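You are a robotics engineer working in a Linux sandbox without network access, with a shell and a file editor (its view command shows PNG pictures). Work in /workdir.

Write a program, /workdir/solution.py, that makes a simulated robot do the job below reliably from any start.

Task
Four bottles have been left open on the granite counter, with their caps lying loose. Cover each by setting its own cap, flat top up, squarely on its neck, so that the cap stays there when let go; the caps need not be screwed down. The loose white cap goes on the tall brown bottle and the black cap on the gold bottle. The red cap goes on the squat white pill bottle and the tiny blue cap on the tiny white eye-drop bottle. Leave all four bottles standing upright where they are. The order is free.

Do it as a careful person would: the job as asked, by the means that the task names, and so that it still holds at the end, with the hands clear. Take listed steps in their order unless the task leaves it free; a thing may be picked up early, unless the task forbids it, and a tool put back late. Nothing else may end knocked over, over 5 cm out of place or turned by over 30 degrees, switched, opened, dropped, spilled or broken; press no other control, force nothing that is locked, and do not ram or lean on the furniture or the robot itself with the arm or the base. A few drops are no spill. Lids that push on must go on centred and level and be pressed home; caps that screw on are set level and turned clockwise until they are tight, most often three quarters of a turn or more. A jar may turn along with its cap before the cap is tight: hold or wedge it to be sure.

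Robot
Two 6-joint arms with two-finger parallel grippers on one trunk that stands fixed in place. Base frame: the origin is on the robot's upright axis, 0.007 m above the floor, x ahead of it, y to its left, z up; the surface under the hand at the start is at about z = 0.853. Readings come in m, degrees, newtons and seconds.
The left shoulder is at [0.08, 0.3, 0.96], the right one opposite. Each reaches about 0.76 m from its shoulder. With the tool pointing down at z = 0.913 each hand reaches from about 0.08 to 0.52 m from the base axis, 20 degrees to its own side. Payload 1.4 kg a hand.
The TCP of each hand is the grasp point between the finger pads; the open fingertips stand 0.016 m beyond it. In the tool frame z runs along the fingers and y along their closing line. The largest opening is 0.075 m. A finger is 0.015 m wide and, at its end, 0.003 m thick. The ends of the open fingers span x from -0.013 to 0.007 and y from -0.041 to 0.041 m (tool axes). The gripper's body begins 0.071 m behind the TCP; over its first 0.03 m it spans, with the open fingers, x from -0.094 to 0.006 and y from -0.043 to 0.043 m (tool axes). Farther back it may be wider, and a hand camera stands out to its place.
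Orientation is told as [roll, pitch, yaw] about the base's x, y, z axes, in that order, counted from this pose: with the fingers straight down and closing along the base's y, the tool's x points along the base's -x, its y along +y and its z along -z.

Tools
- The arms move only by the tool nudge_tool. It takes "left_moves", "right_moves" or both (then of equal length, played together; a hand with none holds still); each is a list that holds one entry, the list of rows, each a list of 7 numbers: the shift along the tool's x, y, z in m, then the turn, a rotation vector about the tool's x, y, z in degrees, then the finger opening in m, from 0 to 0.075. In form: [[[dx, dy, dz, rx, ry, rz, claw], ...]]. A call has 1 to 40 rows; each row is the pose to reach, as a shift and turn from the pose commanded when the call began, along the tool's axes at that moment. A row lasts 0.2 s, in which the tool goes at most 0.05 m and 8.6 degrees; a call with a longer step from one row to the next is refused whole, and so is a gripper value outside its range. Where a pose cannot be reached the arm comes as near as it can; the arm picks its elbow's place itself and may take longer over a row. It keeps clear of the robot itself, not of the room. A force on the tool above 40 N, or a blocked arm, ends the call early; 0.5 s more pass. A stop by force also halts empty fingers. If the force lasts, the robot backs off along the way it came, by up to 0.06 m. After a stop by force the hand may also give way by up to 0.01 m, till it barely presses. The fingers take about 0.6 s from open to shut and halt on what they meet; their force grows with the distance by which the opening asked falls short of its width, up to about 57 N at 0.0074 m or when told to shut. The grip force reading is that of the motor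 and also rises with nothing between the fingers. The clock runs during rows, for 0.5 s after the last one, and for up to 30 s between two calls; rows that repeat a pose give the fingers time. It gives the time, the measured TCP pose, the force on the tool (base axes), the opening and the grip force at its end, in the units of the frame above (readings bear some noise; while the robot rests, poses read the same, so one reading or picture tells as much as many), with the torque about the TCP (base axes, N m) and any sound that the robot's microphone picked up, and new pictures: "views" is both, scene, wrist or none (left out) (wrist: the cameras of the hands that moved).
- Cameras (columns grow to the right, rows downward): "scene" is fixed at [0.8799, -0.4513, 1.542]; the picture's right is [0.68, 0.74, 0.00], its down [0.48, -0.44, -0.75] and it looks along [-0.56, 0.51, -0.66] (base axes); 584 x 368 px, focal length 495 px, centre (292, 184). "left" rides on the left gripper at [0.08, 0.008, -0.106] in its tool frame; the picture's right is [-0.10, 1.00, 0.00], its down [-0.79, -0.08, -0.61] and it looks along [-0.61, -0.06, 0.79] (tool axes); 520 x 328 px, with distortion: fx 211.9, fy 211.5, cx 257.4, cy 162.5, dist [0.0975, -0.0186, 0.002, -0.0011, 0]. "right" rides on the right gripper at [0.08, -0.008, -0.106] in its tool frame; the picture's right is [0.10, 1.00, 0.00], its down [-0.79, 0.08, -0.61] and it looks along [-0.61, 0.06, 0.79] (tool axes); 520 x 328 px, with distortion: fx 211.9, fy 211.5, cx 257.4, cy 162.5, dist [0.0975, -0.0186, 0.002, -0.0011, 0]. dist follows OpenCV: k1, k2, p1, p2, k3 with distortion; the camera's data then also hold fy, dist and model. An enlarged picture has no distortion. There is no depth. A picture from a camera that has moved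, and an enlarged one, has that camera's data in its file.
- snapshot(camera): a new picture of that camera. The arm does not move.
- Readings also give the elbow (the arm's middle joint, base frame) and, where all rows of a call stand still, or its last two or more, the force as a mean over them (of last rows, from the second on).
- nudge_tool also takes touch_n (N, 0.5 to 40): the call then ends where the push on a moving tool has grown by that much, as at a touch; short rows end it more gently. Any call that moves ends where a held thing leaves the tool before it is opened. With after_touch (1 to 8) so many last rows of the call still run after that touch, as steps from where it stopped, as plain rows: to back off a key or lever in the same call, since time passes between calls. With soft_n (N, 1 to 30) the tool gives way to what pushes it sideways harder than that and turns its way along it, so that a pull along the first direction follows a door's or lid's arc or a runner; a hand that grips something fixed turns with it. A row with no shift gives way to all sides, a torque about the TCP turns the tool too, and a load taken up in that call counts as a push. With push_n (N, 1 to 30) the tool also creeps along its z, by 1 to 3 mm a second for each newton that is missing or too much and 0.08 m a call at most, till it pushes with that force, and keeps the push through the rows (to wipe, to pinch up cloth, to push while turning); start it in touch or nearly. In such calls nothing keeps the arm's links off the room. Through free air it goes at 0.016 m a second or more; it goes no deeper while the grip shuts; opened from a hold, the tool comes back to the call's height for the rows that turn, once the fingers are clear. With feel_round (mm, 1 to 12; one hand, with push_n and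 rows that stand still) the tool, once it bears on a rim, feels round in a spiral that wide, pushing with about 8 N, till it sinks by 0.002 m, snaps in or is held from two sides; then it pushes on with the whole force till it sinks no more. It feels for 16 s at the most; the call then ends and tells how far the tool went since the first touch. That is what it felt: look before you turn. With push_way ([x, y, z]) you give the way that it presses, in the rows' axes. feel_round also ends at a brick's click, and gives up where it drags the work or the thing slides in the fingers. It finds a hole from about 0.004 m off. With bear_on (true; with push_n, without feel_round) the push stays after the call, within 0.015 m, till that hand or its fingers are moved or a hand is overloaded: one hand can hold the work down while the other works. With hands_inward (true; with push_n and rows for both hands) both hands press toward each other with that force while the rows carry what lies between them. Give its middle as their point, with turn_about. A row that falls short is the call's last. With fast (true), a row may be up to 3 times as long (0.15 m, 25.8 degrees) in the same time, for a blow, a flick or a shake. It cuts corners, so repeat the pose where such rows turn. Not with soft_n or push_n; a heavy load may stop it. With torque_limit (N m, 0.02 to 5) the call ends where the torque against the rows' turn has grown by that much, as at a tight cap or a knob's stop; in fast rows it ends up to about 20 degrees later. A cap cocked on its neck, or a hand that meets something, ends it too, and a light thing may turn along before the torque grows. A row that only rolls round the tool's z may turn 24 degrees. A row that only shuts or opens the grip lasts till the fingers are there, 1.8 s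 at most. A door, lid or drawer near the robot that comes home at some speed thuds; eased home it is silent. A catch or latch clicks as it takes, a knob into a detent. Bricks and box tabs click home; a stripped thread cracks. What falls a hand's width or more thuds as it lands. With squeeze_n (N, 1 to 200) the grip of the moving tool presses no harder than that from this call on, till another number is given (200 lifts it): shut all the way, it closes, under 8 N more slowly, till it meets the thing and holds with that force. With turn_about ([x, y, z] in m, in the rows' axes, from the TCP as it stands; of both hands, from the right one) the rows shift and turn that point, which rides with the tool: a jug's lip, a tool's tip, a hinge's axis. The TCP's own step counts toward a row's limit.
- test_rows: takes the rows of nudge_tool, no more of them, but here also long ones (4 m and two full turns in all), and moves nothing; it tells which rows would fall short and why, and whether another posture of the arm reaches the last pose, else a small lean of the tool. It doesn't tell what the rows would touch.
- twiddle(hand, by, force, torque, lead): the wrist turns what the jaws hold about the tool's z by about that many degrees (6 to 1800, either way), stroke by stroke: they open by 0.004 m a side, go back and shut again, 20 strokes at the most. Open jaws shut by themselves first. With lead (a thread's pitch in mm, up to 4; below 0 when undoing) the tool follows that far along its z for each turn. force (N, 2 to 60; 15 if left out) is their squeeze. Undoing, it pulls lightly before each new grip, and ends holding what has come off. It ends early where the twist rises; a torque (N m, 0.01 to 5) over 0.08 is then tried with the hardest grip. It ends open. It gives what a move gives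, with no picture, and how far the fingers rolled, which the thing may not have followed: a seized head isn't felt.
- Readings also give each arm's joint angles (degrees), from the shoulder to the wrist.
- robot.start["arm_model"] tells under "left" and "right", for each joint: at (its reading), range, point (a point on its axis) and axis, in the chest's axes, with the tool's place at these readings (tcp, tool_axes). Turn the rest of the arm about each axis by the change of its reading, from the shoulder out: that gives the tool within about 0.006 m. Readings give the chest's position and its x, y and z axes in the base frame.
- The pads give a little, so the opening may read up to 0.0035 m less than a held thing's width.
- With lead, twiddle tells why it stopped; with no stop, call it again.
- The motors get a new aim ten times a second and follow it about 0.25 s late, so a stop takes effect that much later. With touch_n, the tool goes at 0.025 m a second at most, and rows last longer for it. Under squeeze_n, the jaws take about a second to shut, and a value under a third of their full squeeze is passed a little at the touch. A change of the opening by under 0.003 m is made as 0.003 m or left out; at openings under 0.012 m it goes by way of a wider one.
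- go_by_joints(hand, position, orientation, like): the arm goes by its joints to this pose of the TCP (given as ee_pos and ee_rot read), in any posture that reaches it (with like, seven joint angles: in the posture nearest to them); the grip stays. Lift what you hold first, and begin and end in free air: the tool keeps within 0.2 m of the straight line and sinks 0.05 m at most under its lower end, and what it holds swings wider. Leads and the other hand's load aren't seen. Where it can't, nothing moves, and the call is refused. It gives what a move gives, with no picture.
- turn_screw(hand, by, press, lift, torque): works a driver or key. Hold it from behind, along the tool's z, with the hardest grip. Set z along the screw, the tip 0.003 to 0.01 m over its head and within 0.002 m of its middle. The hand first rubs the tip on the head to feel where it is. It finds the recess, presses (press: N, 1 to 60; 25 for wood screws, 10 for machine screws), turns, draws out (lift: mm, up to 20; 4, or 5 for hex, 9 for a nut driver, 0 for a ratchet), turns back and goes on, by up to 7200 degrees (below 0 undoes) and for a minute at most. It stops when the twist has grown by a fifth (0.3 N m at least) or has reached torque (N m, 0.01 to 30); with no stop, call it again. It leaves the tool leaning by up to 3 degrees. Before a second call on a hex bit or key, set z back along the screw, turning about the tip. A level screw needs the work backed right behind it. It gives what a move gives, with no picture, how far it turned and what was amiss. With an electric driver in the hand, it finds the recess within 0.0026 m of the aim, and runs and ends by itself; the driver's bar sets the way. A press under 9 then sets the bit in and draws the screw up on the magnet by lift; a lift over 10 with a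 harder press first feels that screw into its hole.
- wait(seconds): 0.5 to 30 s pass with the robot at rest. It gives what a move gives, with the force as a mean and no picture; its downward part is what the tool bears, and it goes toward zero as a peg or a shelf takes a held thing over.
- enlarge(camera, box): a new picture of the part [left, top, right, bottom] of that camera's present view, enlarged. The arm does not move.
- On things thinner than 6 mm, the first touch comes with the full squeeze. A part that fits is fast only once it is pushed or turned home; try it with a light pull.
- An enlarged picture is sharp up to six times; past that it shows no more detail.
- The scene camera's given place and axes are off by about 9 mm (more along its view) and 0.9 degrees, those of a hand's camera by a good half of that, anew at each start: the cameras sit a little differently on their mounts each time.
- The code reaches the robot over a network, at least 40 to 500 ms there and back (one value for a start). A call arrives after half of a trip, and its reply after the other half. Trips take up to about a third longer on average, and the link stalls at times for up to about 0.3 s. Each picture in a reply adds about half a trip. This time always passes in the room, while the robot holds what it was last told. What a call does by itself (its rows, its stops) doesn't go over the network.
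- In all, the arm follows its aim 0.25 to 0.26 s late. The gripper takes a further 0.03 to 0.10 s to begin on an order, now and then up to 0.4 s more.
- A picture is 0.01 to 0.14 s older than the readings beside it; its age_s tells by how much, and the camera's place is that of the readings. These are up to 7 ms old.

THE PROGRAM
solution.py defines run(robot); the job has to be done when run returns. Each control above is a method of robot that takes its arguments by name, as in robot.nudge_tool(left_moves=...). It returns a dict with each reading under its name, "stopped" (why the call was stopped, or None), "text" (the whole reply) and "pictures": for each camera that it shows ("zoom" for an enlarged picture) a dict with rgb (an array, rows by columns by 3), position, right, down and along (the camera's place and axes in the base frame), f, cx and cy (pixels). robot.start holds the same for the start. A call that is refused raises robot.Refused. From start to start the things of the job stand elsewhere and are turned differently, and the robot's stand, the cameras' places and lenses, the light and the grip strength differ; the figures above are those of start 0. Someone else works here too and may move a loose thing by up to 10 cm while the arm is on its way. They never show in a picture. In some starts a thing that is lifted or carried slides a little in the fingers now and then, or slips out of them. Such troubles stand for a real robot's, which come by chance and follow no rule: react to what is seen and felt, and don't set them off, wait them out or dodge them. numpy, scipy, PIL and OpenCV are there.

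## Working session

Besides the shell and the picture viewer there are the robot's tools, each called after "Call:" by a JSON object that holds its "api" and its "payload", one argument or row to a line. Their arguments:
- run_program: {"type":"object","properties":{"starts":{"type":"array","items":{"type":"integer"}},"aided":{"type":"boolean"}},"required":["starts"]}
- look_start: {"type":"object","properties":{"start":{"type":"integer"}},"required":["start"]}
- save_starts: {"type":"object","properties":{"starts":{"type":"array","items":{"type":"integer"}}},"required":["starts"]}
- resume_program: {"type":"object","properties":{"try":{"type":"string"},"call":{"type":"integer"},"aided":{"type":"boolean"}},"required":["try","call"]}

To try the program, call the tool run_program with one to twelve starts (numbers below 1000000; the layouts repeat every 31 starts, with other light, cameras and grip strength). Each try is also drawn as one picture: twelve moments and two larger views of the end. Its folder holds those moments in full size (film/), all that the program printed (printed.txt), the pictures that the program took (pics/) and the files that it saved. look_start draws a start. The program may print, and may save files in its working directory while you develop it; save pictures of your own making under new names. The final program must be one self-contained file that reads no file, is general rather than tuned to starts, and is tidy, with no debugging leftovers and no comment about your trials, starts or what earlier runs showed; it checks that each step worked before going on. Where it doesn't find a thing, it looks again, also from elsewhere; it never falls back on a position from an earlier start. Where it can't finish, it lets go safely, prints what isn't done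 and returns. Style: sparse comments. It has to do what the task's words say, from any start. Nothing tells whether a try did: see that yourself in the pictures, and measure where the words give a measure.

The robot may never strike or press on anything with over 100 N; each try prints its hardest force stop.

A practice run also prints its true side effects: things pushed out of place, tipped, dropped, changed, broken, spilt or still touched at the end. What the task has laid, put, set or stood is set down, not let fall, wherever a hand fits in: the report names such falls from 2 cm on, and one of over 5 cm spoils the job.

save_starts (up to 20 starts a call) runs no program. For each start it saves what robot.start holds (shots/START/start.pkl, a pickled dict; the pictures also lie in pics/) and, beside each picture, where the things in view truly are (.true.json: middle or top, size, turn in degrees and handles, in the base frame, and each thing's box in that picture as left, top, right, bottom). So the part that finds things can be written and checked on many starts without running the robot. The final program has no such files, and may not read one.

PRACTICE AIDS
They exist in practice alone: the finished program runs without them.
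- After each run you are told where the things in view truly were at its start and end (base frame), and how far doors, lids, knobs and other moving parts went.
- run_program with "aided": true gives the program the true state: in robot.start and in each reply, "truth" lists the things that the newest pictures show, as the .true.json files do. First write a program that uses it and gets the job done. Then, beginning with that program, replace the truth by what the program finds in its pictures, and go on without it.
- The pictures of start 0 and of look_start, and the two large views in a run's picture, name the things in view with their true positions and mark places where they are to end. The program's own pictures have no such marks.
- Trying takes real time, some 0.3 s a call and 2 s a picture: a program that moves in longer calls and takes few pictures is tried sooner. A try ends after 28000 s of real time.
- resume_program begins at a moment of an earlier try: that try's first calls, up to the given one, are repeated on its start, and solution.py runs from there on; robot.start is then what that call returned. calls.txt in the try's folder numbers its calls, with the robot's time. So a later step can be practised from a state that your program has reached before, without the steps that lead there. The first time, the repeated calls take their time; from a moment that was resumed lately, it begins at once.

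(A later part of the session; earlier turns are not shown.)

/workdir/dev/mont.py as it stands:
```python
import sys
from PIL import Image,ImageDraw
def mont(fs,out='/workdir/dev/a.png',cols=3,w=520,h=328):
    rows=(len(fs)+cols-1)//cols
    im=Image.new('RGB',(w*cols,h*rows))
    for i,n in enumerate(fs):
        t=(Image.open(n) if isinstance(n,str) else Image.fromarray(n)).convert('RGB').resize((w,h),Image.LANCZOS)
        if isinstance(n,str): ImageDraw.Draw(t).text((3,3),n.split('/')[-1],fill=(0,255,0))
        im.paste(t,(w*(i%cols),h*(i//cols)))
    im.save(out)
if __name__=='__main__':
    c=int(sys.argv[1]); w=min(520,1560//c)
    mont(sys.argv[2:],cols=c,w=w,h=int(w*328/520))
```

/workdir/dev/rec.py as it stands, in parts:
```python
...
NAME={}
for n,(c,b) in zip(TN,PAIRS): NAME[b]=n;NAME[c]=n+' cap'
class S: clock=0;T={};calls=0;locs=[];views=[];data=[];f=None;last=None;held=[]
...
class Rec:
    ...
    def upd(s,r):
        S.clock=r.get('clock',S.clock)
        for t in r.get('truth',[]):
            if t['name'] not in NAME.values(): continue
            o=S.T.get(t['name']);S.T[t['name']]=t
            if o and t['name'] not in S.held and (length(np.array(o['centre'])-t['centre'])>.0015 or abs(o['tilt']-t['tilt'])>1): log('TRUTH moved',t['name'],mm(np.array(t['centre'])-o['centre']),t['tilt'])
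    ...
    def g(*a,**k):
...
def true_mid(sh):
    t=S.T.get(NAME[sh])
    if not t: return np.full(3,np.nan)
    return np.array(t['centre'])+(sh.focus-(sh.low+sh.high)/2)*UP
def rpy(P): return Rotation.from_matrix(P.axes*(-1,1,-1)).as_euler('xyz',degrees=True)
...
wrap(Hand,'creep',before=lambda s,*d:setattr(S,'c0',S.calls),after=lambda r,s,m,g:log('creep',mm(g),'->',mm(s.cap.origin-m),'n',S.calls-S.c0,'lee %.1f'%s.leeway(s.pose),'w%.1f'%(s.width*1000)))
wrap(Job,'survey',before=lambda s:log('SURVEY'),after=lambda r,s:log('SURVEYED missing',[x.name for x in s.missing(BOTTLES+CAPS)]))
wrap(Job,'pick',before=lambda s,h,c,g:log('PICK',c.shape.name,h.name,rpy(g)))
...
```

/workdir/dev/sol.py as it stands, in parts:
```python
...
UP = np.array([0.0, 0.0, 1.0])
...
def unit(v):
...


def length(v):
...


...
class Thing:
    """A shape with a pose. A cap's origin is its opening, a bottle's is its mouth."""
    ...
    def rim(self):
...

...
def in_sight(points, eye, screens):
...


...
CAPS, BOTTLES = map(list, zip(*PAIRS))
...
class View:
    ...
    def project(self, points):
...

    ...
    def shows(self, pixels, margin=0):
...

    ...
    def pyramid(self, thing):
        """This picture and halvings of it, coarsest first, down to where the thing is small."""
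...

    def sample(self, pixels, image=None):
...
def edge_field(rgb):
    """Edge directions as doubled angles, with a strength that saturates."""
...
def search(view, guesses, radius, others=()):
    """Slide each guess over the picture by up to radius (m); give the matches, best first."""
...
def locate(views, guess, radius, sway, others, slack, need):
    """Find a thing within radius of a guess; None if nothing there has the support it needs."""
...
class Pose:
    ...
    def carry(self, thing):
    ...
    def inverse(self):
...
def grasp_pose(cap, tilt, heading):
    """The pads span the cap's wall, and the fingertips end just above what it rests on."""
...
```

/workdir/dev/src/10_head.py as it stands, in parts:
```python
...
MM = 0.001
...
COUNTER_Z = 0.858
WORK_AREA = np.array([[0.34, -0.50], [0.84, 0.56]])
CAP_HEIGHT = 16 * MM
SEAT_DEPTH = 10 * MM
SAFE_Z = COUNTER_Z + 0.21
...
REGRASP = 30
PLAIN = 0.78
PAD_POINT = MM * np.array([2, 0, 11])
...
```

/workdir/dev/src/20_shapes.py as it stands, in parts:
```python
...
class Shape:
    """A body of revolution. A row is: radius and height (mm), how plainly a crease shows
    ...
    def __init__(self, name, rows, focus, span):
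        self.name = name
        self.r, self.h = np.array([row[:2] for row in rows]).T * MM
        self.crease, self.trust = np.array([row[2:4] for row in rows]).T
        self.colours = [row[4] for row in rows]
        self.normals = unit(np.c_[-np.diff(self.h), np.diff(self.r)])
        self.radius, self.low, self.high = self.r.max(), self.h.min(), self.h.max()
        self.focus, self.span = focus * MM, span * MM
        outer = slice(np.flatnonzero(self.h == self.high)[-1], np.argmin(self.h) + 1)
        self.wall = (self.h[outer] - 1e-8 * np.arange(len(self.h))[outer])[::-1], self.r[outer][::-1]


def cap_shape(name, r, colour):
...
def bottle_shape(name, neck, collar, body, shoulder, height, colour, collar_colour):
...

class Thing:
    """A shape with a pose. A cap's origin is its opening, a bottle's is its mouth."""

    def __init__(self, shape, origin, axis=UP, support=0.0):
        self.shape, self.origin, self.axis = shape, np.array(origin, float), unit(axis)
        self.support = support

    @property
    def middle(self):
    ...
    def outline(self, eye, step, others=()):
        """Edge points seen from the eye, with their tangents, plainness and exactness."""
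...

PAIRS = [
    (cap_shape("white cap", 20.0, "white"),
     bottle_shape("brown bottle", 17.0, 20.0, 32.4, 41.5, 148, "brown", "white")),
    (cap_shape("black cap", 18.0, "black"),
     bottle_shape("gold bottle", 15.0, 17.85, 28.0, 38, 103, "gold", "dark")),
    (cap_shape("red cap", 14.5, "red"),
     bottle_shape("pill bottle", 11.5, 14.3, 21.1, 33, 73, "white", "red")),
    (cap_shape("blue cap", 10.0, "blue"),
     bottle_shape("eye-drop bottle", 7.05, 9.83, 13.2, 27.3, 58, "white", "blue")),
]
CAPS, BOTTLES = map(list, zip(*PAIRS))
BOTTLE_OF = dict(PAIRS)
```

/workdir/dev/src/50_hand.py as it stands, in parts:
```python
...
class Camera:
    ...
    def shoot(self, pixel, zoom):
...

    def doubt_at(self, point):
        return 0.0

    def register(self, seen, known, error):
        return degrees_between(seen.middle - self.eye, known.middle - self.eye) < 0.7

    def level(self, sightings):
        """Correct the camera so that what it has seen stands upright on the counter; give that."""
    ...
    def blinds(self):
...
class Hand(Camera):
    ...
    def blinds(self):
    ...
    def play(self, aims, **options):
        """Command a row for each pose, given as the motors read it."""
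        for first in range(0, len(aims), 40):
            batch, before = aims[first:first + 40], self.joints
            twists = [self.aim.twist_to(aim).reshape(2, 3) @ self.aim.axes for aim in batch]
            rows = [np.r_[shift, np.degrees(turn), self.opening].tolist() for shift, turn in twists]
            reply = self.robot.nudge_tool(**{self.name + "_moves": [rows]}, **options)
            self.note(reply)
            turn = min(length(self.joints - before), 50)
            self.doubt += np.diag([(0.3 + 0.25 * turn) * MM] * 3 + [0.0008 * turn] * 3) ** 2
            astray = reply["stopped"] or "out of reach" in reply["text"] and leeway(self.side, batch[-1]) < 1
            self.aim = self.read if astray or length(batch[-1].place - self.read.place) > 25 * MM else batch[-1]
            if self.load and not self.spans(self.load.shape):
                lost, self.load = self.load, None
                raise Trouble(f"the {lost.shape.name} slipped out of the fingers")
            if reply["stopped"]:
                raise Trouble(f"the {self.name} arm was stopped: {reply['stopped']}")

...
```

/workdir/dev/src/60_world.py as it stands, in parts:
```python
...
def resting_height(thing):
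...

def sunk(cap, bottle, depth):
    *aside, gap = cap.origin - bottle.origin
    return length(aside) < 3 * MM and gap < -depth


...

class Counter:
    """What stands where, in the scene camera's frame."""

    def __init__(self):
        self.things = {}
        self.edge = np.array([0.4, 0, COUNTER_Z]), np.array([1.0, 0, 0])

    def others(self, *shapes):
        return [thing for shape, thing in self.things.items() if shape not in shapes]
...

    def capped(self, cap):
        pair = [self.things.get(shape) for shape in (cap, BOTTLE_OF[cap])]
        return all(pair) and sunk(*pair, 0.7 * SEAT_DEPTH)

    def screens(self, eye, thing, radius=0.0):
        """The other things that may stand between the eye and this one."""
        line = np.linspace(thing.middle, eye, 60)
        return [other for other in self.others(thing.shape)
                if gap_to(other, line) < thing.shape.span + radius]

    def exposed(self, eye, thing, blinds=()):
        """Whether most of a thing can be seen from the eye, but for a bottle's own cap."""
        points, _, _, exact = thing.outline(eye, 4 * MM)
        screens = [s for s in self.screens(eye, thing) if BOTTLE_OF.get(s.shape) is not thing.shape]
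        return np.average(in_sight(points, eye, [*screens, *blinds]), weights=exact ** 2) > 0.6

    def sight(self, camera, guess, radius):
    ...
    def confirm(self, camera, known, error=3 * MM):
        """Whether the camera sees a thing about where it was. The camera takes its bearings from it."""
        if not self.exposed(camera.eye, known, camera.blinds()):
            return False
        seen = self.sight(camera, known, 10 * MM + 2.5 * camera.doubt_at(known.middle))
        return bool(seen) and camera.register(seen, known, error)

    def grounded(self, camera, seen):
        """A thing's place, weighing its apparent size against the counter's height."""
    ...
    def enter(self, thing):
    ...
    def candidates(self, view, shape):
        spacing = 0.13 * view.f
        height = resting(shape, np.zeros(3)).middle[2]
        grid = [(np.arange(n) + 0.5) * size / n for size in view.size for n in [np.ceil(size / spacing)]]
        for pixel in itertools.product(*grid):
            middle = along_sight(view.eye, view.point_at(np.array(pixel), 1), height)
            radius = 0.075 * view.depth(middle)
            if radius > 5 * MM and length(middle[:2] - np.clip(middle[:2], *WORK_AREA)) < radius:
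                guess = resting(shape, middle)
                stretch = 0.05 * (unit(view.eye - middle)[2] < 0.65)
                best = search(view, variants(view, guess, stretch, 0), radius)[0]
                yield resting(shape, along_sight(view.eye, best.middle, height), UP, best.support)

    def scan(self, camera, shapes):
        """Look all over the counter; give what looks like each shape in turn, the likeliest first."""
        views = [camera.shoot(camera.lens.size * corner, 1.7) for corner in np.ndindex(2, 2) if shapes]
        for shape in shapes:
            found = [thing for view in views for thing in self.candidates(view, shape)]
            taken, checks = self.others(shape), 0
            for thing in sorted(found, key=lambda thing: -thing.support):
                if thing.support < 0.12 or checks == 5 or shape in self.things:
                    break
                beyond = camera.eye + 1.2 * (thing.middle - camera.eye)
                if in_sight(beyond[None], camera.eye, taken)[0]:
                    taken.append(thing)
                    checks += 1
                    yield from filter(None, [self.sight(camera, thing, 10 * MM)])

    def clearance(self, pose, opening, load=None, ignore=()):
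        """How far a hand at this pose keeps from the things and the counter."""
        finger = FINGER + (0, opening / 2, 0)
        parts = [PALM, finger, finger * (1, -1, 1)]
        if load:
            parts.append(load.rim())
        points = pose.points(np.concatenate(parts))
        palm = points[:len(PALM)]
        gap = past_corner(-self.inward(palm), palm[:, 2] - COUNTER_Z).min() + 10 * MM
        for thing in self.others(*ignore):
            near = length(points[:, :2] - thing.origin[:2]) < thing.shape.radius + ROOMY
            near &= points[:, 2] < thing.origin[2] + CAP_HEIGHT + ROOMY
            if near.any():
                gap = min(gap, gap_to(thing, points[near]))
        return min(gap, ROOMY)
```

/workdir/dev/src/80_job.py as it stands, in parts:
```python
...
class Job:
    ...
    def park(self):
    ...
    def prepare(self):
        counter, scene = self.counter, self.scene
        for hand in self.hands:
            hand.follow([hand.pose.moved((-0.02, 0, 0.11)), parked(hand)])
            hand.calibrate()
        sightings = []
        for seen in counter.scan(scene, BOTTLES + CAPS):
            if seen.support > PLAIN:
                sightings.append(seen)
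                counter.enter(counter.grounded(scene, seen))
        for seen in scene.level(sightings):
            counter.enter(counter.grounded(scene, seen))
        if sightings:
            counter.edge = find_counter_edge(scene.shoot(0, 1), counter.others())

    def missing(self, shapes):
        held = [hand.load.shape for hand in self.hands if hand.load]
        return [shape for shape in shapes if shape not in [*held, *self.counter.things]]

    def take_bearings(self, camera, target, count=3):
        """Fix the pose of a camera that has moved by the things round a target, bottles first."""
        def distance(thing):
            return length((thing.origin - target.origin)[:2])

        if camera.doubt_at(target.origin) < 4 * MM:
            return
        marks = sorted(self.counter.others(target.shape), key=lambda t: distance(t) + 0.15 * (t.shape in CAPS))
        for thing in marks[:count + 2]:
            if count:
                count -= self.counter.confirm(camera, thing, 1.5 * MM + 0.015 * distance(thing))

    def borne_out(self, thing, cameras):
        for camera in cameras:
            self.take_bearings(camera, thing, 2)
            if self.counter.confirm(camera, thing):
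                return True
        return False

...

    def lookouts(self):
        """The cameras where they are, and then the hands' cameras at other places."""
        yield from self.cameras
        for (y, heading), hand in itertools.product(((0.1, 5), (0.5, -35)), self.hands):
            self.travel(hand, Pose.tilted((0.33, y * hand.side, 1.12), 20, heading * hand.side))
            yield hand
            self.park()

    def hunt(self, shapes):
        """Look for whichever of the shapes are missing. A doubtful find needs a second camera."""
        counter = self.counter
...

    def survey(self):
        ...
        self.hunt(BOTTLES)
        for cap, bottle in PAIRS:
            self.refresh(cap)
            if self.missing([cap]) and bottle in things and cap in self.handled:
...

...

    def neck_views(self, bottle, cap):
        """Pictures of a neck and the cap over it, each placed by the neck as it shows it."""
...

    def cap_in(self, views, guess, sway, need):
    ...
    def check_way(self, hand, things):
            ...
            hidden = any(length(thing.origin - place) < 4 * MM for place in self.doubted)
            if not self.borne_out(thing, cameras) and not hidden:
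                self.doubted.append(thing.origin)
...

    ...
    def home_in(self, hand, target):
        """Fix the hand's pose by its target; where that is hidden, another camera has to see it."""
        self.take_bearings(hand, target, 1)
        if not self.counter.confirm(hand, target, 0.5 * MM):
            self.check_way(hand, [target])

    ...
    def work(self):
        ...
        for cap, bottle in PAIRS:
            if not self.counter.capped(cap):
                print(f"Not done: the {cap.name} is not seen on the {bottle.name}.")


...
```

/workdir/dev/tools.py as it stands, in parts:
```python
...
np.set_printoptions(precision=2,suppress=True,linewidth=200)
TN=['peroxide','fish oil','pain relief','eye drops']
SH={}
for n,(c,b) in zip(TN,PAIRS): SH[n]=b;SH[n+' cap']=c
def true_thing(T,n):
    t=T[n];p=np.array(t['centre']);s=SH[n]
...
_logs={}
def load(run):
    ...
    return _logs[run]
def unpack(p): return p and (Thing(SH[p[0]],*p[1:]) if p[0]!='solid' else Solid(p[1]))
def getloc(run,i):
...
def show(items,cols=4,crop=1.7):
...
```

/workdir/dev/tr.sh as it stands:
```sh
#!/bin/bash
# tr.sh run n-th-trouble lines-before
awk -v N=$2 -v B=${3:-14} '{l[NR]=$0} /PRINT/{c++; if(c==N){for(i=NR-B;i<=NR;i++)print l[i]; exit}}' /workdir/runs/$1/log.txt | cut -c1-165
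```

```bash
cd /workdir; grep -E "white cap|brown|SURVEYED|follow" runs/021_start152/log.txt | cut -c1-150 | head -12;  tail -4 runs/021_start152/log.txt; dev/tr.sh 021_start141 1 12
```

```text
  3.3 c1 follow left [995] [ 280.  340. 1120.] [ -0. -30. -10.] err [ 1.   0.4 -3.4] w75.0
 12.8 c8 follow right [994] [ 280. -340. 1120.] [  0. -30.  10.] err [ 2.9 -1.9 -3.5] w75.0
 18.4 c19   L0 scene brown bottle r10 d705 [ 0.4 -6.9  4.4] [-0.3 -0.3] s0.89 
 18.4 c19 ENTER brown bottle [ 592.6 -115.2 1006. ] [  0   0 100] s0.89 err [ 5.6  1.8 -1. ]
 18.4 c24   L5 scene white cap r10 d1115 [ -4.1 -18.5  11. ] [0.4 0.7] s0.33 MISS
 18.4 c25   L6 scene white cap r10 d706 [  4.5 -14.9   1.9] [-0.2 -1.5] s0.62 
 18.4 c26   L7 scene white cap r10 d1043 [ 0.6  0.8 -2.6] [-0.9  0.7] s0.26 MISS
 18.4 c27   L8 scene white cap r10 d916 [  8.5  21.2 -15.1] [1.3 1.3] s0.30 MISS
 18.4 c28   L9 scene white cap r10 d963 [3.  6.1 1. ] [-0.8  0. ] s0.21 MISS
 18.4 c31 ENTER brown bottle [ 590.5 -126.9 1006. ] [  0   0 100] s0.89 err [ 3.5 -9.9 -1. ]
 18.4 c33   L13 scene brown bottle r12 d692 [-0.3  3.5 -3. ] [0.2 0.1] s0.89 
 18.4 c33 ENTER brown bottle [ 590.5 -126.8 1006. ] [  0   0 100] s0.89 err [ 3.5 -9.8 -1. ]
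387.2 c372 SURVEYED missing []
387.2 c372 PLAN white cap 171.0 left [-0.  -2.  21.9]
387.2 c372 PRINT Not done: the white cap is not seen on the brown bottle.
387.2 c372 cpu 73.86010070200001
352.0 c352 settle right [534.7  -7.9 898.2] [  0.  -42.   86.1] lee 7.7 err [ 0.4 -0.6 -3.4] jl [-21   1  -9 -10  29  -4] w46.9
352.0 c353   L205 right pill bottle r22 d189 [ 1.3 -8.   1.1] [-0.5  0.8] s0.74 
352.0 c353      reg True [21.5  5.1 -0.8] [ 1.  -0.3 -1.1]
352.0 c354   L206 right red cap r19 d143 [ 0.3 -0.3  0.2] [ 0.1 -1.1] s0.87 
352.0 c354      reg True [21.2  5.3 -1. ] [ 1.  -0.2 -1.2]
355.6 c355 settle right [534.7  -7.9 879.2] [  0.  -42.   86.1] lee 8.9 err [ 1.2 -0.1  1.3] jl [ -3   0   9 -11  -9  -4] w46.9
358.4 c356 settle right [534.7  -7.9 876.2] [  0.  -42.   86.1] lee 9.1 err [-1.3 -0.3 -1.1] jl [ -5   6 -22 -14 -10   4] w46.9
361.9 c358 follow right [] [534.7  -7.9 906.2] [  0.  -42.   86.1] err [-1.5  0.3 -9.6] w27.6
361.9 c359   L207 scene gold bottle r10 d827 [-0.   2.7 10.6] [0.1 0.5] s0.41 MISS
361.9 c360   L208 right eye-drop bottle r22 d182 [-1.5  2.9  0.3] [0.9 0.4] s0.67 
361.9 c360      reg True [21.9  4.5 -1.3] [ 1.1 -0.5 -1.5]
361.9 c361   L209 left gold bottle r19 d533 [ 3.9 -4.8 -2.6] [-0.5 -2.1] s0.00 MISS
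361.9 c361 PRINT Setback: the gold bottle is not seen where it was.
```

```bash
cd /workdir; grep -E "white cap" runs/021_start152/log.txt | cut -c1-150 | sed -n 6,20p; cd dev; python -c "
from tools import *
D=load('021_start152')
I=[i for i,l in enumerate(D['locs']) if l['guess'][0]=='peroxide cap' and l['res'][3]>.45][:4]
show([('021_start152',i) for i in I]+[('021_start141',i) for i in (207,209)],3,3)"
```

```text
 18.4 c51   L23 scene white cap r10 d1328 [ 20.7  65.3 -26.2] [-1.2  0.5] s0.47 
 18.4 c54   L26 left white cap r55 d764 [-60.   -4.   21.6] [0.5 0.3] s0.42 MISS
 18.4 c57   L29 right white cap r84 d1036 [-0.  14.  -3.1] [3.1 1. ] s0.60 
 18.4 c57 ENTER white cap [978.7 668.6 858. ] [  0   0 100] s0.47 err [462.7 918.6  -1. ]
 18.4 c57 PLAN white cap 171.0 left [-0.  -2.  21.9]
172.1 c164   L78 scene white cap r12 d1332 [ 14.5  56.3 -25.4] [-1.2  0.5] s0.45 MISS
172.1 c167   L81 left white cap r66 d752 [-69.7 -24.3  32.2] [ 2.3 -0.2] s0.38 MISS
172.1 c170   L84 right white cap r70 d1035 [ -53.5 -117.3   32.3] [1.6 0.1] s0.64 
172.1 c170 ENTER white cap [978.7 668.6 858. ] [  0   0 100] s0.47 err [462.7 918.6  -1. ]
172.1 c175 PLAN white cap 171.0 left [-0.  -2.  21.9]
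280.5 c258   L131 scene white cap r12 d1332 [ 13.7  53.1 -24. ] [-1.1  0.6] s0.43 MISS
280.5 c261   L134 left white cap r68 d763 [ 31.9 -22.5 -49.6] [ 0.5 -1.4] s0.40 MISS
280.5 c265   L138 right white cap r69 d1041 [-31.8 -72.5  26.9] [-1.3 -0.3] s0.61 
280.5 c265 ENTER white cap [978.7 668.6 858. ] [  0   0 100] s0.47 err [462.7 918.6  -1. ]
280.5 c272 PLAN white cap 171.0 left [-0.  -2.  21.9]
```

View /workdir/dev/a.png

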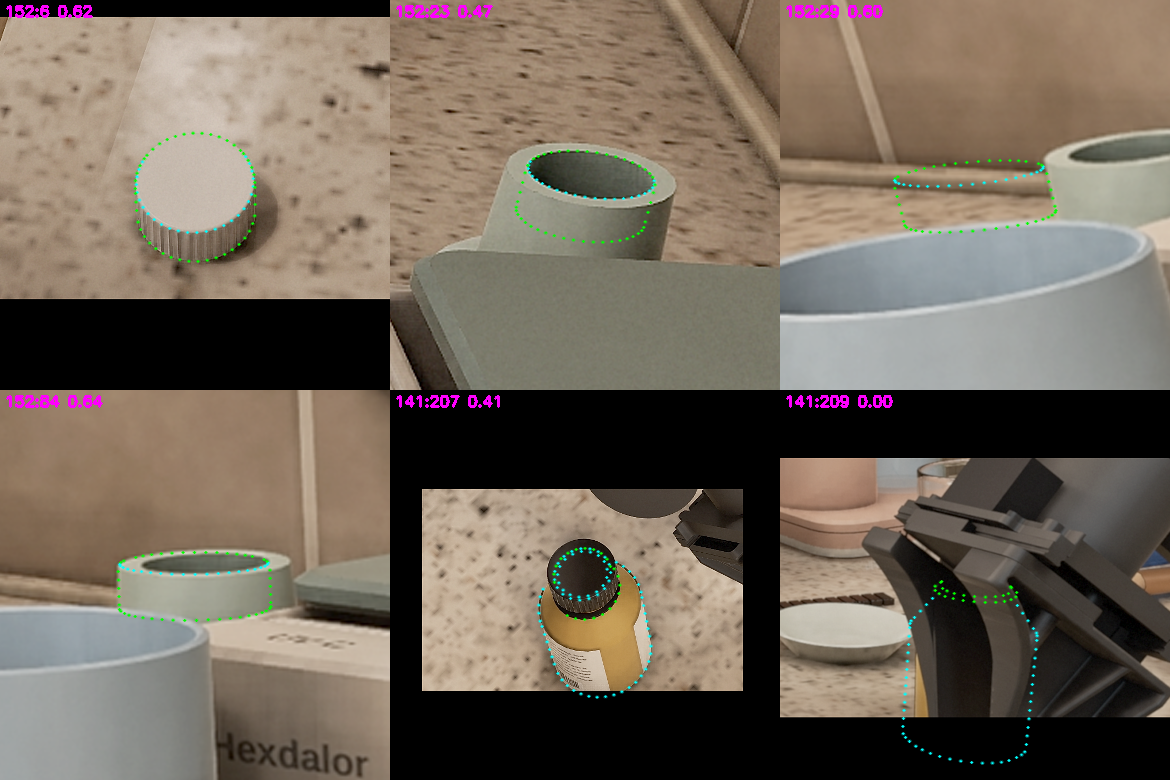

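```bash
cd /workdir/dev; cat > sup_stats.py <<'E'
from tools import *
import tools,collections
rows=[]
for d in sorted(glob.glob('/workdir/runs/0[12][801]_*/log.pkl')):
    run=d.split('/')[-2]
    if run[:3] in('010','011'): continue
    D=load(run)
    for i,l in enumerate(D['locs']):
        n=l['res'][0];T=l['truth'].get(n)
        if not T or l['caller']!='sight': continue
        t=unpack(l['res']);s=t.shape;m=np.array(T['centre'])+(s.focus-(s.low+s.high)/2)*UP
        eye=l['views'][0][1];off=length(np.cross(m-t.middle,unit(t.middle-eye)))
        capped='cap' not in n and n+' cap' in l['truth'] and length((np.array(l['truth'][n+' cap']['centre'])-m))<.022
        rows.append((run,i,n+('*' if capped else ''),D['views'][l['views'][0][0]][1]=='scene',off<.035,t.support,t.middle,length(t.middle-eye)))
    tools._logs.clear()
pickle.dump(rows,open('sups.pkl','wb'))
G=collections.defaultdict(list)
for r in rows: G[r[2],r[3],r[4]].append(r[5])
for k in sorted(G): print(k[0],'scene' if k[1] else 'hand','TRUE' if k[2] else 'false',len(G[k]),np.percentile(G[k],[0,2,10,50,90,100]))
print([(r[0][9:],r[1],r[2],round(r[5],2),r[6][:2]) for r in rows if not r[4] and r[5]>.45])
E
python sup_stats.py
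```

```text
eye drops hand TRUE 103 [0.59 0.68 0.75 0.84 0.89 0.91]
eye drops scene false 1 [0.46 0.46 0.46 0.46 0.46 0.46]
eye drops scene TRUE 97 [0.   0.62 0.77 0.85 0.92 0.94]
eye drops cap hand TRUE 53 [0.85 0.86 0.9  0.93 0.95 0.96]
eye drops cap scene TRUE 63 [0.86 0.87 0.9  0.94 0.95 0.96]
eye drops* hand TRUE 44 [0.   0.   0.48 0.76 0.89 0.94]
eye drops* scene TRUE 66 [0.28 0.29 0.39 0.55 0.8  0.87]
fish oil hand TRUE 170 [0.49 0.74 0.79 0.86 0.9  0.94]
fish oil scene false 1 [0.29 0.29 0.29 0.29 0.29 0.29]
fish oil scene TRUE 124 [0.33 0.72 0.83 0.89 0.92 0.93]
fish oil cap hand TRUE 59 [0.72 0.84 0.85 0.93 0.95 0.97]
fish oil cap scene false 10 [0.17 0.18 0.18 0.22 0.26 0.28]
fish oil cap scene TRUE 77 [0.68 0.89 0.91 0.93 0.96 0.97]
fish oil* hand TRUE 81 [0.   0.1  0.48 0.76 0.88 0.94]
fish oil* scene TRUE 59 [0.   0.2  0.4  0.55 0.72 0.87]
pain relief hand false 1 [0.84 0.84 0.84 0.84 0.84 0.84]
pain relief hand TRUE 142 [0.   0.74 0.78 0.85 0.91 0.94]
pain relief scene TRUE 110 [0.   0.78 0.85 0.9  0.93 0.95]
pain relief cap hand TRUE 58 [0.79 0.87 0.89 0.92 0.96 0.97]
pain relief cap scene false 4 [0. 0. 0. 0. 0. 0.]
pain relief cap scene TRUE 61 [0.   0.84 0.87 0.93 0.95 0.96]
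pain relief* hand TRUE 75 [0.12 0.41 0.56 0.84 0.96 0.97]
pain relief* scene TRUE 75 [0.   0.46 0.58 0.86 0.92 0.92]
peroxide hand false 3 [0.25 0.27 0.34 0.7  0.77 0.78]
peroxide hand TRUE 108 [0.01 0.71 0.75 0.86 0.91 0.94]
peroxide scene TRUE 119 [0.85 0.87 0.89 0.92 0.94 0.95]
peroxide cap hand false 8 [0.38 0.38 0.39 0.52 0.65 0.66]
peroxide cap hand TRUE 48 [0.37 0.53 0.59 0.78 0.9  0.91]
peroxide cap scene false 60 [0.18 0.19 0.26 0.38 0.47 0.54]
peroxide cap scene TRUE 78 [0.59 0.59 0.65 0.74 0.82 0.86]
peroxide* hand false 1 [0.06 0.06 0.06 0.06 0.06 0.06]
peroxide* hand TRUE 23 [0.33 0.37 0.49 0.74 0.86 0.91]
peroxide* scene TRUE 46 [0.   0.48 0.57 0.85 0.93 0.94]
[('13', 4, 'peroxide cap', np.float64(0.53), array([ 0.45, -0.02])), ('139', 5, 'peroxide cap', np.float64(0.5), array([ 0.7 , -0.57])), ('141', 172, 'pain relief', np.float64(0.84), array([0.53, 0.08])), ('142', 4, 'eye drops', np.float64(0.46), array([0.55, 0.23])), ('142', 5, 'peroxide cap', np.float64(0.48), array([ 0.53, -0.06])), ('146', 6, 'peroxide cap', np.float64(0.52), array([0.62, 0.34])), ('146', 20, 'peroxide', np.float64(0.78), array([ 0.52, -0.28])), ('150', 4, 'peroxide cap', np.float64(0.52), array([ 0.44, -0.08])), ('151', 5, 'peroxide cap', np.float64(0.54), array([ 0.53, -0.09])), ('152', 17, 'peroxide', np.float64(0.7), array([ 0.63, -0.12])), ('152', 23, 'peroxide cap', np.float64(0.47), array([0.99, 0.73])), ('152', 29, 'peroxide cap', np.float64(0.6), array([0.98, 0.68])), ('152', 84, 'peroxide cap', np.float64(0.64), array([0.93, 0.55])), ('152', 138, 'peroxide cap', np.float64(0.61), array([0.95, 0.6 ])), ('152', 199, 'peroxide cap', np.float64(0.66), array([0.91, 0.56]))]
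```

```bash
cd /workdir/dev; cat > slide_stats.py <<'E'
from tools import *
import re
E=[]
for f in sorted(glob.glob('/workdir/runs/0%s_*/log.txt'%sys.argv[1])):
    prev=None
    for l in open(f):
        if ' PICK ' in l:
            tilt=-float(re.findall(r'\[(.*?)\]',l)[0].split()[1]);c=Thing(CAPS[0],np.array([.5,0,.858]))
            prev=np.r_[grasp_pose(c,tilt,0).inverse().carry(c).origin*1000,tilt];first=1
        if ' GAUGE ' in l:
            m=re.search(r'load \[(.*?)\] (\d+)',l);cur=np.r_[list(map(float,m.group(1).split())),float(m.group(2))]
            E.append((first,*(cur-prev)))
            if length((cur-prev)[:3])>(4 if first else 2) or abs(cur-prev)[3]>4.5: print(f[14:-8],l[:11],first,cur-prev)
            prev=cur;first=0
E=np.array(E);print(E[E[:,0]==1].mean(0),E[E[:,0]==1].std(0),E[E[:,0]==0].std(0))
E
python slide_stats.py '[12][8016]'
```

```text
Traceback (most recent call last):
  File "/workdir/dev/slide_stats.py", line 11, in <module>
    m=re.search(r'load \[(.*?)\] (\d+)',l);cur=np.r_[list(map(float,m.group(1).split())),float(m.group(2))]
                                                                    ^^^^^^^
AttributeError: 'NoneType' object has no attribute 'group'
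```

```bash
cd /workdir/dev; python slide_stats.py '1[68]'; python slide_stats.py '2[01]'; python - <<'E'
import glob,json,numpy as np
print(glob.glob('/workdir/runs/021_start152/pics/00[01]*'))
E
head -c 600 /workdir/runs/021_start152/calls.txt
```

```text
016_start7 581.3 c554  1 [-1.92  0.    0.53 -5.  ]
[ 1.    0.47  0.15 -0.16  0.28] [0.   1.23 0.34 1.62 1.66] [0.   0.29 0.17 0.44 1.06]
021_start141 384.6 c390  1 [0.96 0.1  0.42 5.  ]
021_start141 389.4 c394  0 [-0.9 -0.1 -0.9 -6. ]
021_start144 191.7 c187  0 [ 1.3 -0.1 -1.8  0. ]
021_start145 194.3 c158  0 [-0.3 -0.6 -2.1 -3. ]
021_start147 182.1 c157  1 [ 3.19  0.2  -2.82  1.  ]
021_start148  78.9 c80 G 0 [0.9 0.  2.  0. ]
021_start148 166.3 c165  0 [-0.7  0.1  1.7 -5. ]
[ 1.    0.78  0.07 -0.15  0.49] [0.   1.17 0.44 1.73 1.5 ] [0.   0.3  0.21 0.51 1.2 ]
['/workdir/runs/021_start152/pics/000_scene.png', '/workdir/runs/021_start152/pics/000_left.json', '/workdir/runs/021_start152/pics/000_left.png', '/workdir/runs/021_start152/pics/000_scene.json', '/workdir/runs/021_start152/pics/000_right.png', '/workdir/runs/021_start152/pics/000_right.json']
1 3.3 s nudge_tool
2 4.8 s nudge_tool
3 5.0 s enlarge
4 6.8 s nudge_tool
5 7.1 s enlarge
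6 8.9 s nudge_tool
7 9.2 s enlarge
8 12.8 s nudge_tool
9 14.3 s nudge_tool
10 14.5 s enlarge
11 16.4 s nudge_tool
12 16.6 s enlarge
13 18.4 s nudge_tool
14 18.6 s enlarge
15 19.1 s enlarge
16 19.5 s enlarge
17 19.9 s enlarge
18 20.3 s enlarge
19 22.4 s enlarge
20 24.9 s enlarge
21 25.5 s enlarge
22 27.3 s enlarge
23 28.7 s enlarge
24 29.8 s enlarge
25 30.3 s enlarge
26 30.8 s enlarge
27 31.2 s enlarge
28 31.7 s enlarge
29 32.8 s enlarge
30 33.8 s enlarge
31 34.7 s enlarge
32 35.2 s enlarge
33 36.4 s enlarg
```

```bash
cd /workdir/dev; cat > top_stats.py <<'E'
from tools import *
import tools,collections
R=[r for r in pickle.load(open('sups.pkl','rb')) if r[2]=='peroxide cap']
out=[];last=None
for r in R:
    if r[0]!=last: tools._logs.clear();last=r[0]
    l=getloc(r[0],r[1]);t=l['res'];v=l['view'].pyramid(t)[0]
    P=np.concatenate([t.origin+k*(t.rim()-t.origin) for k in (.25,.5,.75)])+.016*t.axis
    P=P[in_sight(P,v.eye,l['others'])&v.shows(v.project(P))]
    if not len(P): continue
    c=np.log(v.sample(v.project(P)[None])[0].mean(1)+20)
    A=np.c_[np.ones(len(P)),P[:,:2]];res=c-A@np.linalg.lstsq(A,c,rcond=None)[0]
    e=length(v.sample(v.project(P)[None],edge_field(v.rgb))[0]).mean()
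    out.append((r[4],r[3],r[5],c.std(),res.std(),e,np.exp(c.mean())/(np.median(v.rgb)+20)))
O=np.array(out);np.set_printoptions(precision=3)
for tr in (1,0):
    X=O[(O[:,0]==tr)&(O[:,2]>.3)];print(tr,len(X));print(np.percentile(X[:,2:],[0,2,10,50,90,98,100],axis=0).T)
E
python top_stats.py
```

```text
1 126
[[0.374 0.571 0.622 0.741 0.855 0.905 0.914]
 [0.003 0.004 0.005 0.013 0.076 0.127 0.655]
 [0.003 0.003 0.004 0.008 0.036 0.068 0.346]
 [0.004 0.005 0.008 0.028 0.351 0.601 0.736]
 [0.806 0.994 1.097 1.267 1.413 1.591 2.728]]
0 55
[[0.3   0.305 0.328 0.402 0.528 0.64  0.658]
 [0.013 0.037 0.078 0.225 0.46  0.518 0.542]
 [0.012 0.034 0.062 0.163 0.349 0.443 0.448]
 [0.027 0.128 0.184 0.392 0.662 0.738 0.856]
 [0.346 0.369 0.459 0.906 1.172 2.463 5.19 ]]
```

```bash
cd /workdir; python - <<'E'
def edit(p,*pairs):
    s=open(p).read()
    for a,b in pairs:
        assert s.count(a)==1,(p,a,s.count(a))
        s=s.replace(a,b)
    open(p,'w').write(s)
def between(p,a,b,new):
    s=open(p).read();i=s.index(a);j=s.index(b,i)
    open(p,'w').write(s[:i]+new+s[j:])
import inspect
open('dev/ed.py','w').write('''def edit(p,*pairs):
    p='/workdir/dev/src/'+p;s=open(p).read()
    for a,b in pairs:
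        assert s.count(a)==1,(p,a,s.count(a))
        s=s.replace(a,b)
    open(p,'w').write(s)
def between(p,a,b,new):
    p='/workdir/dev/src/'+p;s=open(p).read();i=s.index(a);j=s.index(b,i)
    open(p,'w').write(s[:i]+new+s[j:])
''')
E
cd dev; python - <<'E'
from ed import *
edit('10_head.py',('[[0.34, -0.50], [0.84, 0.56]]','[[0.28, -0.52], [0.82, 0.56]]'),('SEAT_DEPTH = 10 * MM','SEAT_DEPTH = 9.7 * MM'),('PLAIN = 0.78','PLAIN, FAIR = 0.78, 0.56'))
edit('20_shapes.py',('        self.name = name\n','        self.name, self.rows = name, rows\n'),
('class Thing:','''def capped_shape(cap, bottle):
    lid = [(r, h - SEAT_DEPTH / MM, *rest) for r, h, *rest in cap.rows[:6]]
    neck = (bottle.rows[4][0], -SEAT_DEPTH / MM, 0, 1, None)
    return Shape("capped " + bottle.name, [*lid, neck, *bottle.rows[4:]], focus=-10, span=bottle.span / MM)


class Thing:'''),
('BOTTLE_OF = dict(PAIRS)\n','BOTTLE_OF = dict(PAIRS)\nCAPPED = {cap: capped_shape(cap, bottle) for cap, bottle in PAIRS}\n'))
between('20_shapes.py','PAIRS = [','CAPS, BOTTLES','''PAIRS = [
    (cap_shape("black cap", 18.0, "black"),
     bottle_shape("gold bottle", 15.0, 17.85, 28.0, 38, 103, "gold", "dark")),
    (cap_shape("red cap", 14.5, "red"),
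     bottle_shape("pill bottle", 11.5, 14.3, 21.1, 33, 73, "white", "red")),
    (cap_shape("blue cap", 10.0, "blue"),
     bottle_shape("eye-drop bottle", 7.05, 9.83, 13.2, 27.3, 58, "white", "blue")),
    (cap_shape("white cap", 20.0, "white"),
     bottle_shape("brown bottle", 17.0, 20.0, 32.4, 41.5, 148, "brown", "white")),
]
''')
between('60_world.py','    def capped(self','    def screens','')
edit('60_world.py',('''        """Whether most of a thing can be seen from the eye, but for a bottle's own cap."""
        points, _, _, exact = thing.outline(eye, 4 * MM)
        screens = [s for s in self.screens(eye, thing) if BOTTLE_OF.get(s.shape) is not thing.shape]
        return np.average(in_sight(points, eye, [*screens, *blinds]), weights=exact ** 2) > 0.6
''','''        """Whether most of a thing can be seen from the eye."""
        points, _, _, exact = thing.outline(eye, 4 * MM)
        seen = in_sight(points, eye, [*self.screens(eye, thing), *blinds])
        return np.average(seen, weights=exact ** 2) > 0.6
'''),
('''        """Whether the camera sees a thing about where it was. The camera takes its bearings from it."""
        if not self.exposed(camera.eye, known, camera.blinds()):
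            return False
''','''        """How plainly the camera sees a thing about where it was. It takes its bearings from it."""
        if not self.exposed(camera.eye, known, camera.blinds()):
            return 0
'''),
('return bool(seen) and camera.register(seen, known, error)','return seen.support if seen and camera.register(seen, known, error) else 0'),
('''            if radius > 5 * MM and length(middle[:2] - np.clip(middle[:2], *WORK_AREA)) < radius:''','''            if radius > 5 * MM and stray(middle) < radius:'''),
('class Counter:','''def stray(point):
    return length(point[:2] - np.clip(point[:2], *WORK_AREA))


class Counter:'''))
between('60_world.py','    def scan(self','    def clearance','''    def scan(self, camera, views, shape):
        """Whatever looks like a shape in these views and from close up, the likeliest first."""
        found = [thing for view in views for thing in self.candidates(view, shape)
                 if thing.support > 0.12 and not stray(thing.middle)]
        tried = []
        for thing in sorted(found, key=lambda thing: -thing.support):
            beyond = camera.eye + 1.2 * (thing.middle - camera.eye)
            if len(tried) < 5 and in_sight(beyond[None], camera.eye, self.others(shape) + tried)[0]:
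                tried.append(thing)
                yield from filter(None, [self.sight(camera, thing, 10 * MM)])

''')
edit('50_hand.py',('    def doubt_at(self, point):\n        return 0.0','''    def quarters(self):
        return [self.shoot(self.lens.size * corner, 1.7) for corner in np.ndindex(2, 2)]

    def doubt_at(self, point):
        return 0.0'''),
('''    def register(self, seen, known, error):
        """Correct the hand's pose by a thing of known place; False if the two can't agree."""
        self.doubt[:3, :3] += np.eye(3) * MM ** 2
''','''    def loosen(self, shift, turn=0.0):
        self.doubt += np.diag([shift] * 3 + [turn] * 3) ** 2

    def register(self, seen, known, error):
        """Correct the hand's pose by a thing of known place; False if the two can't agree."""
        self.loosen(MM)
'''),
('self.doubt += np.diag([(0.3 + 0.25 * turn) * MM] * 3 + [0.0008 * turn] * 3) ** 2','self.loosen((0.3 + 0.25 * turn) * MM, 0.0008 * turn)'))
between('80_job.py','        sightings = []\n','        for seen in scene.level','''        sightings, views = [], scene.quarters()
        for shape in BOTTLES + CAPS:
            for seen in counter.scan(scene, views, shape):
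                if seen.support > PLAIN:
                    sightings.append(seen)
                    counter.enter(counter.grounded(scene, seen))
                    break
''')
between('80_job.py','    def missing(self','    def take_bearings','''    def missing(self):
        """The shapes to look for, tall ones first."""
        known = {*self.counter.things, *(hand.load.shape for hand in self.hands if hand.load)}
        caps = [cap for cap in CAPS if CAPPED[cap] not in known]
        joined = [CAPPED[cap] for cap in caps if cap in self.handled and not {cap, BOTTLE_OF[cap]} & known]
        return [shape for shape in [*joined, *map(BOTTLE_OF.get, caps), *caps] if shape not in known]

''')
edit('80_job.py',('count -= self.counter.confirm(camera, thing, 1.5 * MM + 0.015 * distance(thing))','count -= self.counter.confirm(camera, thing, 1.5 * MM + 0.015 * distance(thing)) > 0'),
('''        self.take_bearings(hand, target, 1)
        if not''','''        self.take_bearings(hand, target, 1)
        hand.loosen(3 * MM)
        if not'''),
('''                 for cap, bottle in PAIRS
                 if cap in things and bottle in things and not self.counter.capped(cap)]''','''                 for cap, bottle in PAIRS if cap in things and bottle in things]'''),
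('if not self.counter.capped(cap):','if CAPPED[cap] not in self.counter.things:'),
('if not self.borne_out(thing, cameras) and not hidden:','if not any(self.evidence(thing, cameras)) and not hidden:'))
between('80_job.py','    def borne_out','    def lookouts','''    def evidence(self, thing, cameras):
        for camera in cameras:
            self.take_bearings(camera, thing, 2)
            yield self.counter.confirm(camera, thing)

    def refresh(self, known):
        """Keep a thing on the counter in mind only if some camera still sees it there."""
        counter, scene = self.counter, self.scene
        del counter.things[known.shape]
        seen = counter.sight(scene, known, 25 * MM)
        if seen and seen.support > (FAIR if counter.exposed(scene.eye, seen) else PLAIN):
            counter.enter(counter.grounded(scene, seen))
        elif any(self.evidence(known, self.hands)):
            counter.enter(known)

''')
between('80_job.py','    def hunt(self','    def neck_views','''    def hunt(self):
        """Look for what is missing. A doubtful find counts only if nothing plainer turns up."""
        counter, leads = self.counter, []
        middle = Thing(None, counter.edge[0] + 0.1 * counter.edge[1])
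        for camera in self.lookouts():
            self.take_bearings(camera, middle, 4)
            views, seconds = camera.quarters(), [other for other in self.cameras if other is not camera]
            for shape in self.missing():
                for seen in counter.scan(camera, views, shape) if shape in self.missing() else ():
                    thing = counter.grounded(camera, seen)
                    if thing.support <= PLAIN:
                        thing.support += sum(max(mark - 0.5, 0) for mark in self.evidence(thing, seconds))
                    if thing.support > PLAIN:
                        counter.enter(thing)
                        break
                    leads.append(thing)
            if not self.missing():
                break
        for lead in sorted(leads, key=lambda lead: -lead.support):
            if lead.support > FAIR and lead.shape in self.missing():
                counter.enter(lead)

    def survey(self):
        """Draw back, check that all is where it was, and look for what is not."""
        things = self.counter.things
        self.park()
        for cap in self.handled:
            if BOTTLE_OF[cap] in things and (cap in self.missing() or cap in things and aloft(things[cap])):
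                self.inspect(cap, things[BOTTLE_OF[cap]])
        for thing in self.counter.others():
            if not aloft(thing):
                self.refresh(thing)
        if self.missing():
            self.hunt()
            self.park()

    def inspect(self, shape, bottle):
        """Note how a cap that no hand holds sits on its bottle, if it is there."""
        counter = self.counter
        counter.things.pop(shape, None)
        guess = Thing(shape, bottle.origin - SEAT_DEPTH * UP)
        views = self.neck_views(bottle, guess)
        cap = self.cap_in(views, guess, 3, 0.6) or self.cap_in(views, guess, 15, 0.45)
        if cap and sunk(cap, bottle, 0.7 * SEAT_DEPTH):
            counter.enter(Thing(CAPPED[shape], counter.things.pop(bottle.shape).origin))
        elif cap:
            counter.enter(cap)

''')
edit('60_world.py',('def sunk(cap','''def aloft(thing):
    return thing.middle[2] > resting_height(thing) + 25 * MM


def sunk(cap'''))
s=open('rec.py').read()
s=s.replace("TN=['peroxide','fish oil','pain relief','eye drops']","TN=['fish oil','pain relief','eye drops','peroxide']").replace("NAME[c]=n+' cap'","NAME[c]=n+' cap';NAME[CAPPED[c]]=n+'*'").replace("s.missing(BOTTLES+CAPS)","s.missing()")
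s=s.replace("t=S.T.get(NAME[sh])","t=S.T.get(NAME[sh].strip('*'))").replace("(sh.focus-(sh.low+sh.high)/2)*UP","(sh.focus-(sh.low+sh.high*(sh in CAPS))/2)*UP")
s=s.replace("            if t['name'] not in NAME.values(): continue\n","            if sum(u['name']==t['name'] for u in r['truth'])>1 or 'tablet' in t['name'] or 'link' in t['name']: continue\n")
open('rec.py','w').write(s)
s=open('tools.py').read()
s=s.replace("TN=['peroxide','fish oil','pain relief','eye drops']","TN=['fish oil','pain relief','eye drops','peroxide']").replace("SH[n+' cap']=c","SH[n+' cap']=c\nSH2=dict(SH,**{n+'*':CAPPED[c] for n,c in zip(TN,CAPS)})").replace("Thing(SH[p[0]]","Thing(SH2[p[0]]")
open('tools.py','w').write(s)
E
./build.sh; cat > capped_test.py <<'E'
from tools import *
import tools,collections
R=[r for r in pickle.load(open('sups.pkl','rb')) if 'cap' not in r[2] and r[4]]
G=collections.defaultdict(list);last=None
for k,r in enumerate(R):
    if k%(3 if '*' in r[2] else 12): continue
    if r[0]!=last: tools._logs.clear();last=r[0]
    l=getloc(r[0],r[1]);g=l['guess'];n=r[2].strip('*')
    t=locate(l['views'],Thing(SH2[n+'*'],g.origin),l['radius'],3,[o for o in l['others'] if getattr(o,'shape',0) is not SH[n+' cap']],l['slack'],-1)
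    G[r[2],r[3]].append(t.support)
    if '*' in r[2] and t.support<.6: print(r[0],r[1],r[2],'%.2f %.2f'%(r[5],t.support))
for k in sorted(G): print(k,len(G[k]),np.percentile(G[k],[0,10,50,90,100]))
E
python capped_test.py
```

```text
('eye drops', False) 11 [0.3  0.35 0.4  0.49 0.53]
('eye drops', True) 10 [0.31 0.33 0.39 0.46 0.49]
('eye drops*', False) 11 [0.81 0.84 0.87 0.89 0.9 ]
('eye drops*', True) 31 [0.82 0.84 0.86 0.89 0.9 ]
('fish oil', False) 16 [0.   0.   0.   0.02 0.22]
('fish oil', True) 12 [0.   0.   0.   0.06 0.07]
('fish oil*', False) 22 [0.75 0.82 0.86 0.9  0.94]
('fish oil*', True) 23 [0.83 0.84 0.87 0.92 0.92]
('pain relief', False) 11 [0.35 0.37 0.43 0.62 0.69]
('pain relief', True) 7 [0.35 0.37 0.44 0.51 0.54]
('pain relief*', False) 29 [0.85 0.87 0.9  0.92 0.94]
('pain relief*', True) 9 [0.84 0.85 0.87 0.89 0.89]
('peroxide', False) 10 [0.28 0.35 0.53 0.59 0.63]
('peroxide', True) 9 [0.37 0.4  0.45 0.53 0.54]
('peroxide*', False) 4 [0.67 0.68 0.75 0.84 0.86]
('peroxide*', True) 22 [0.81 0.83 0.86 0.88 0.89]
```

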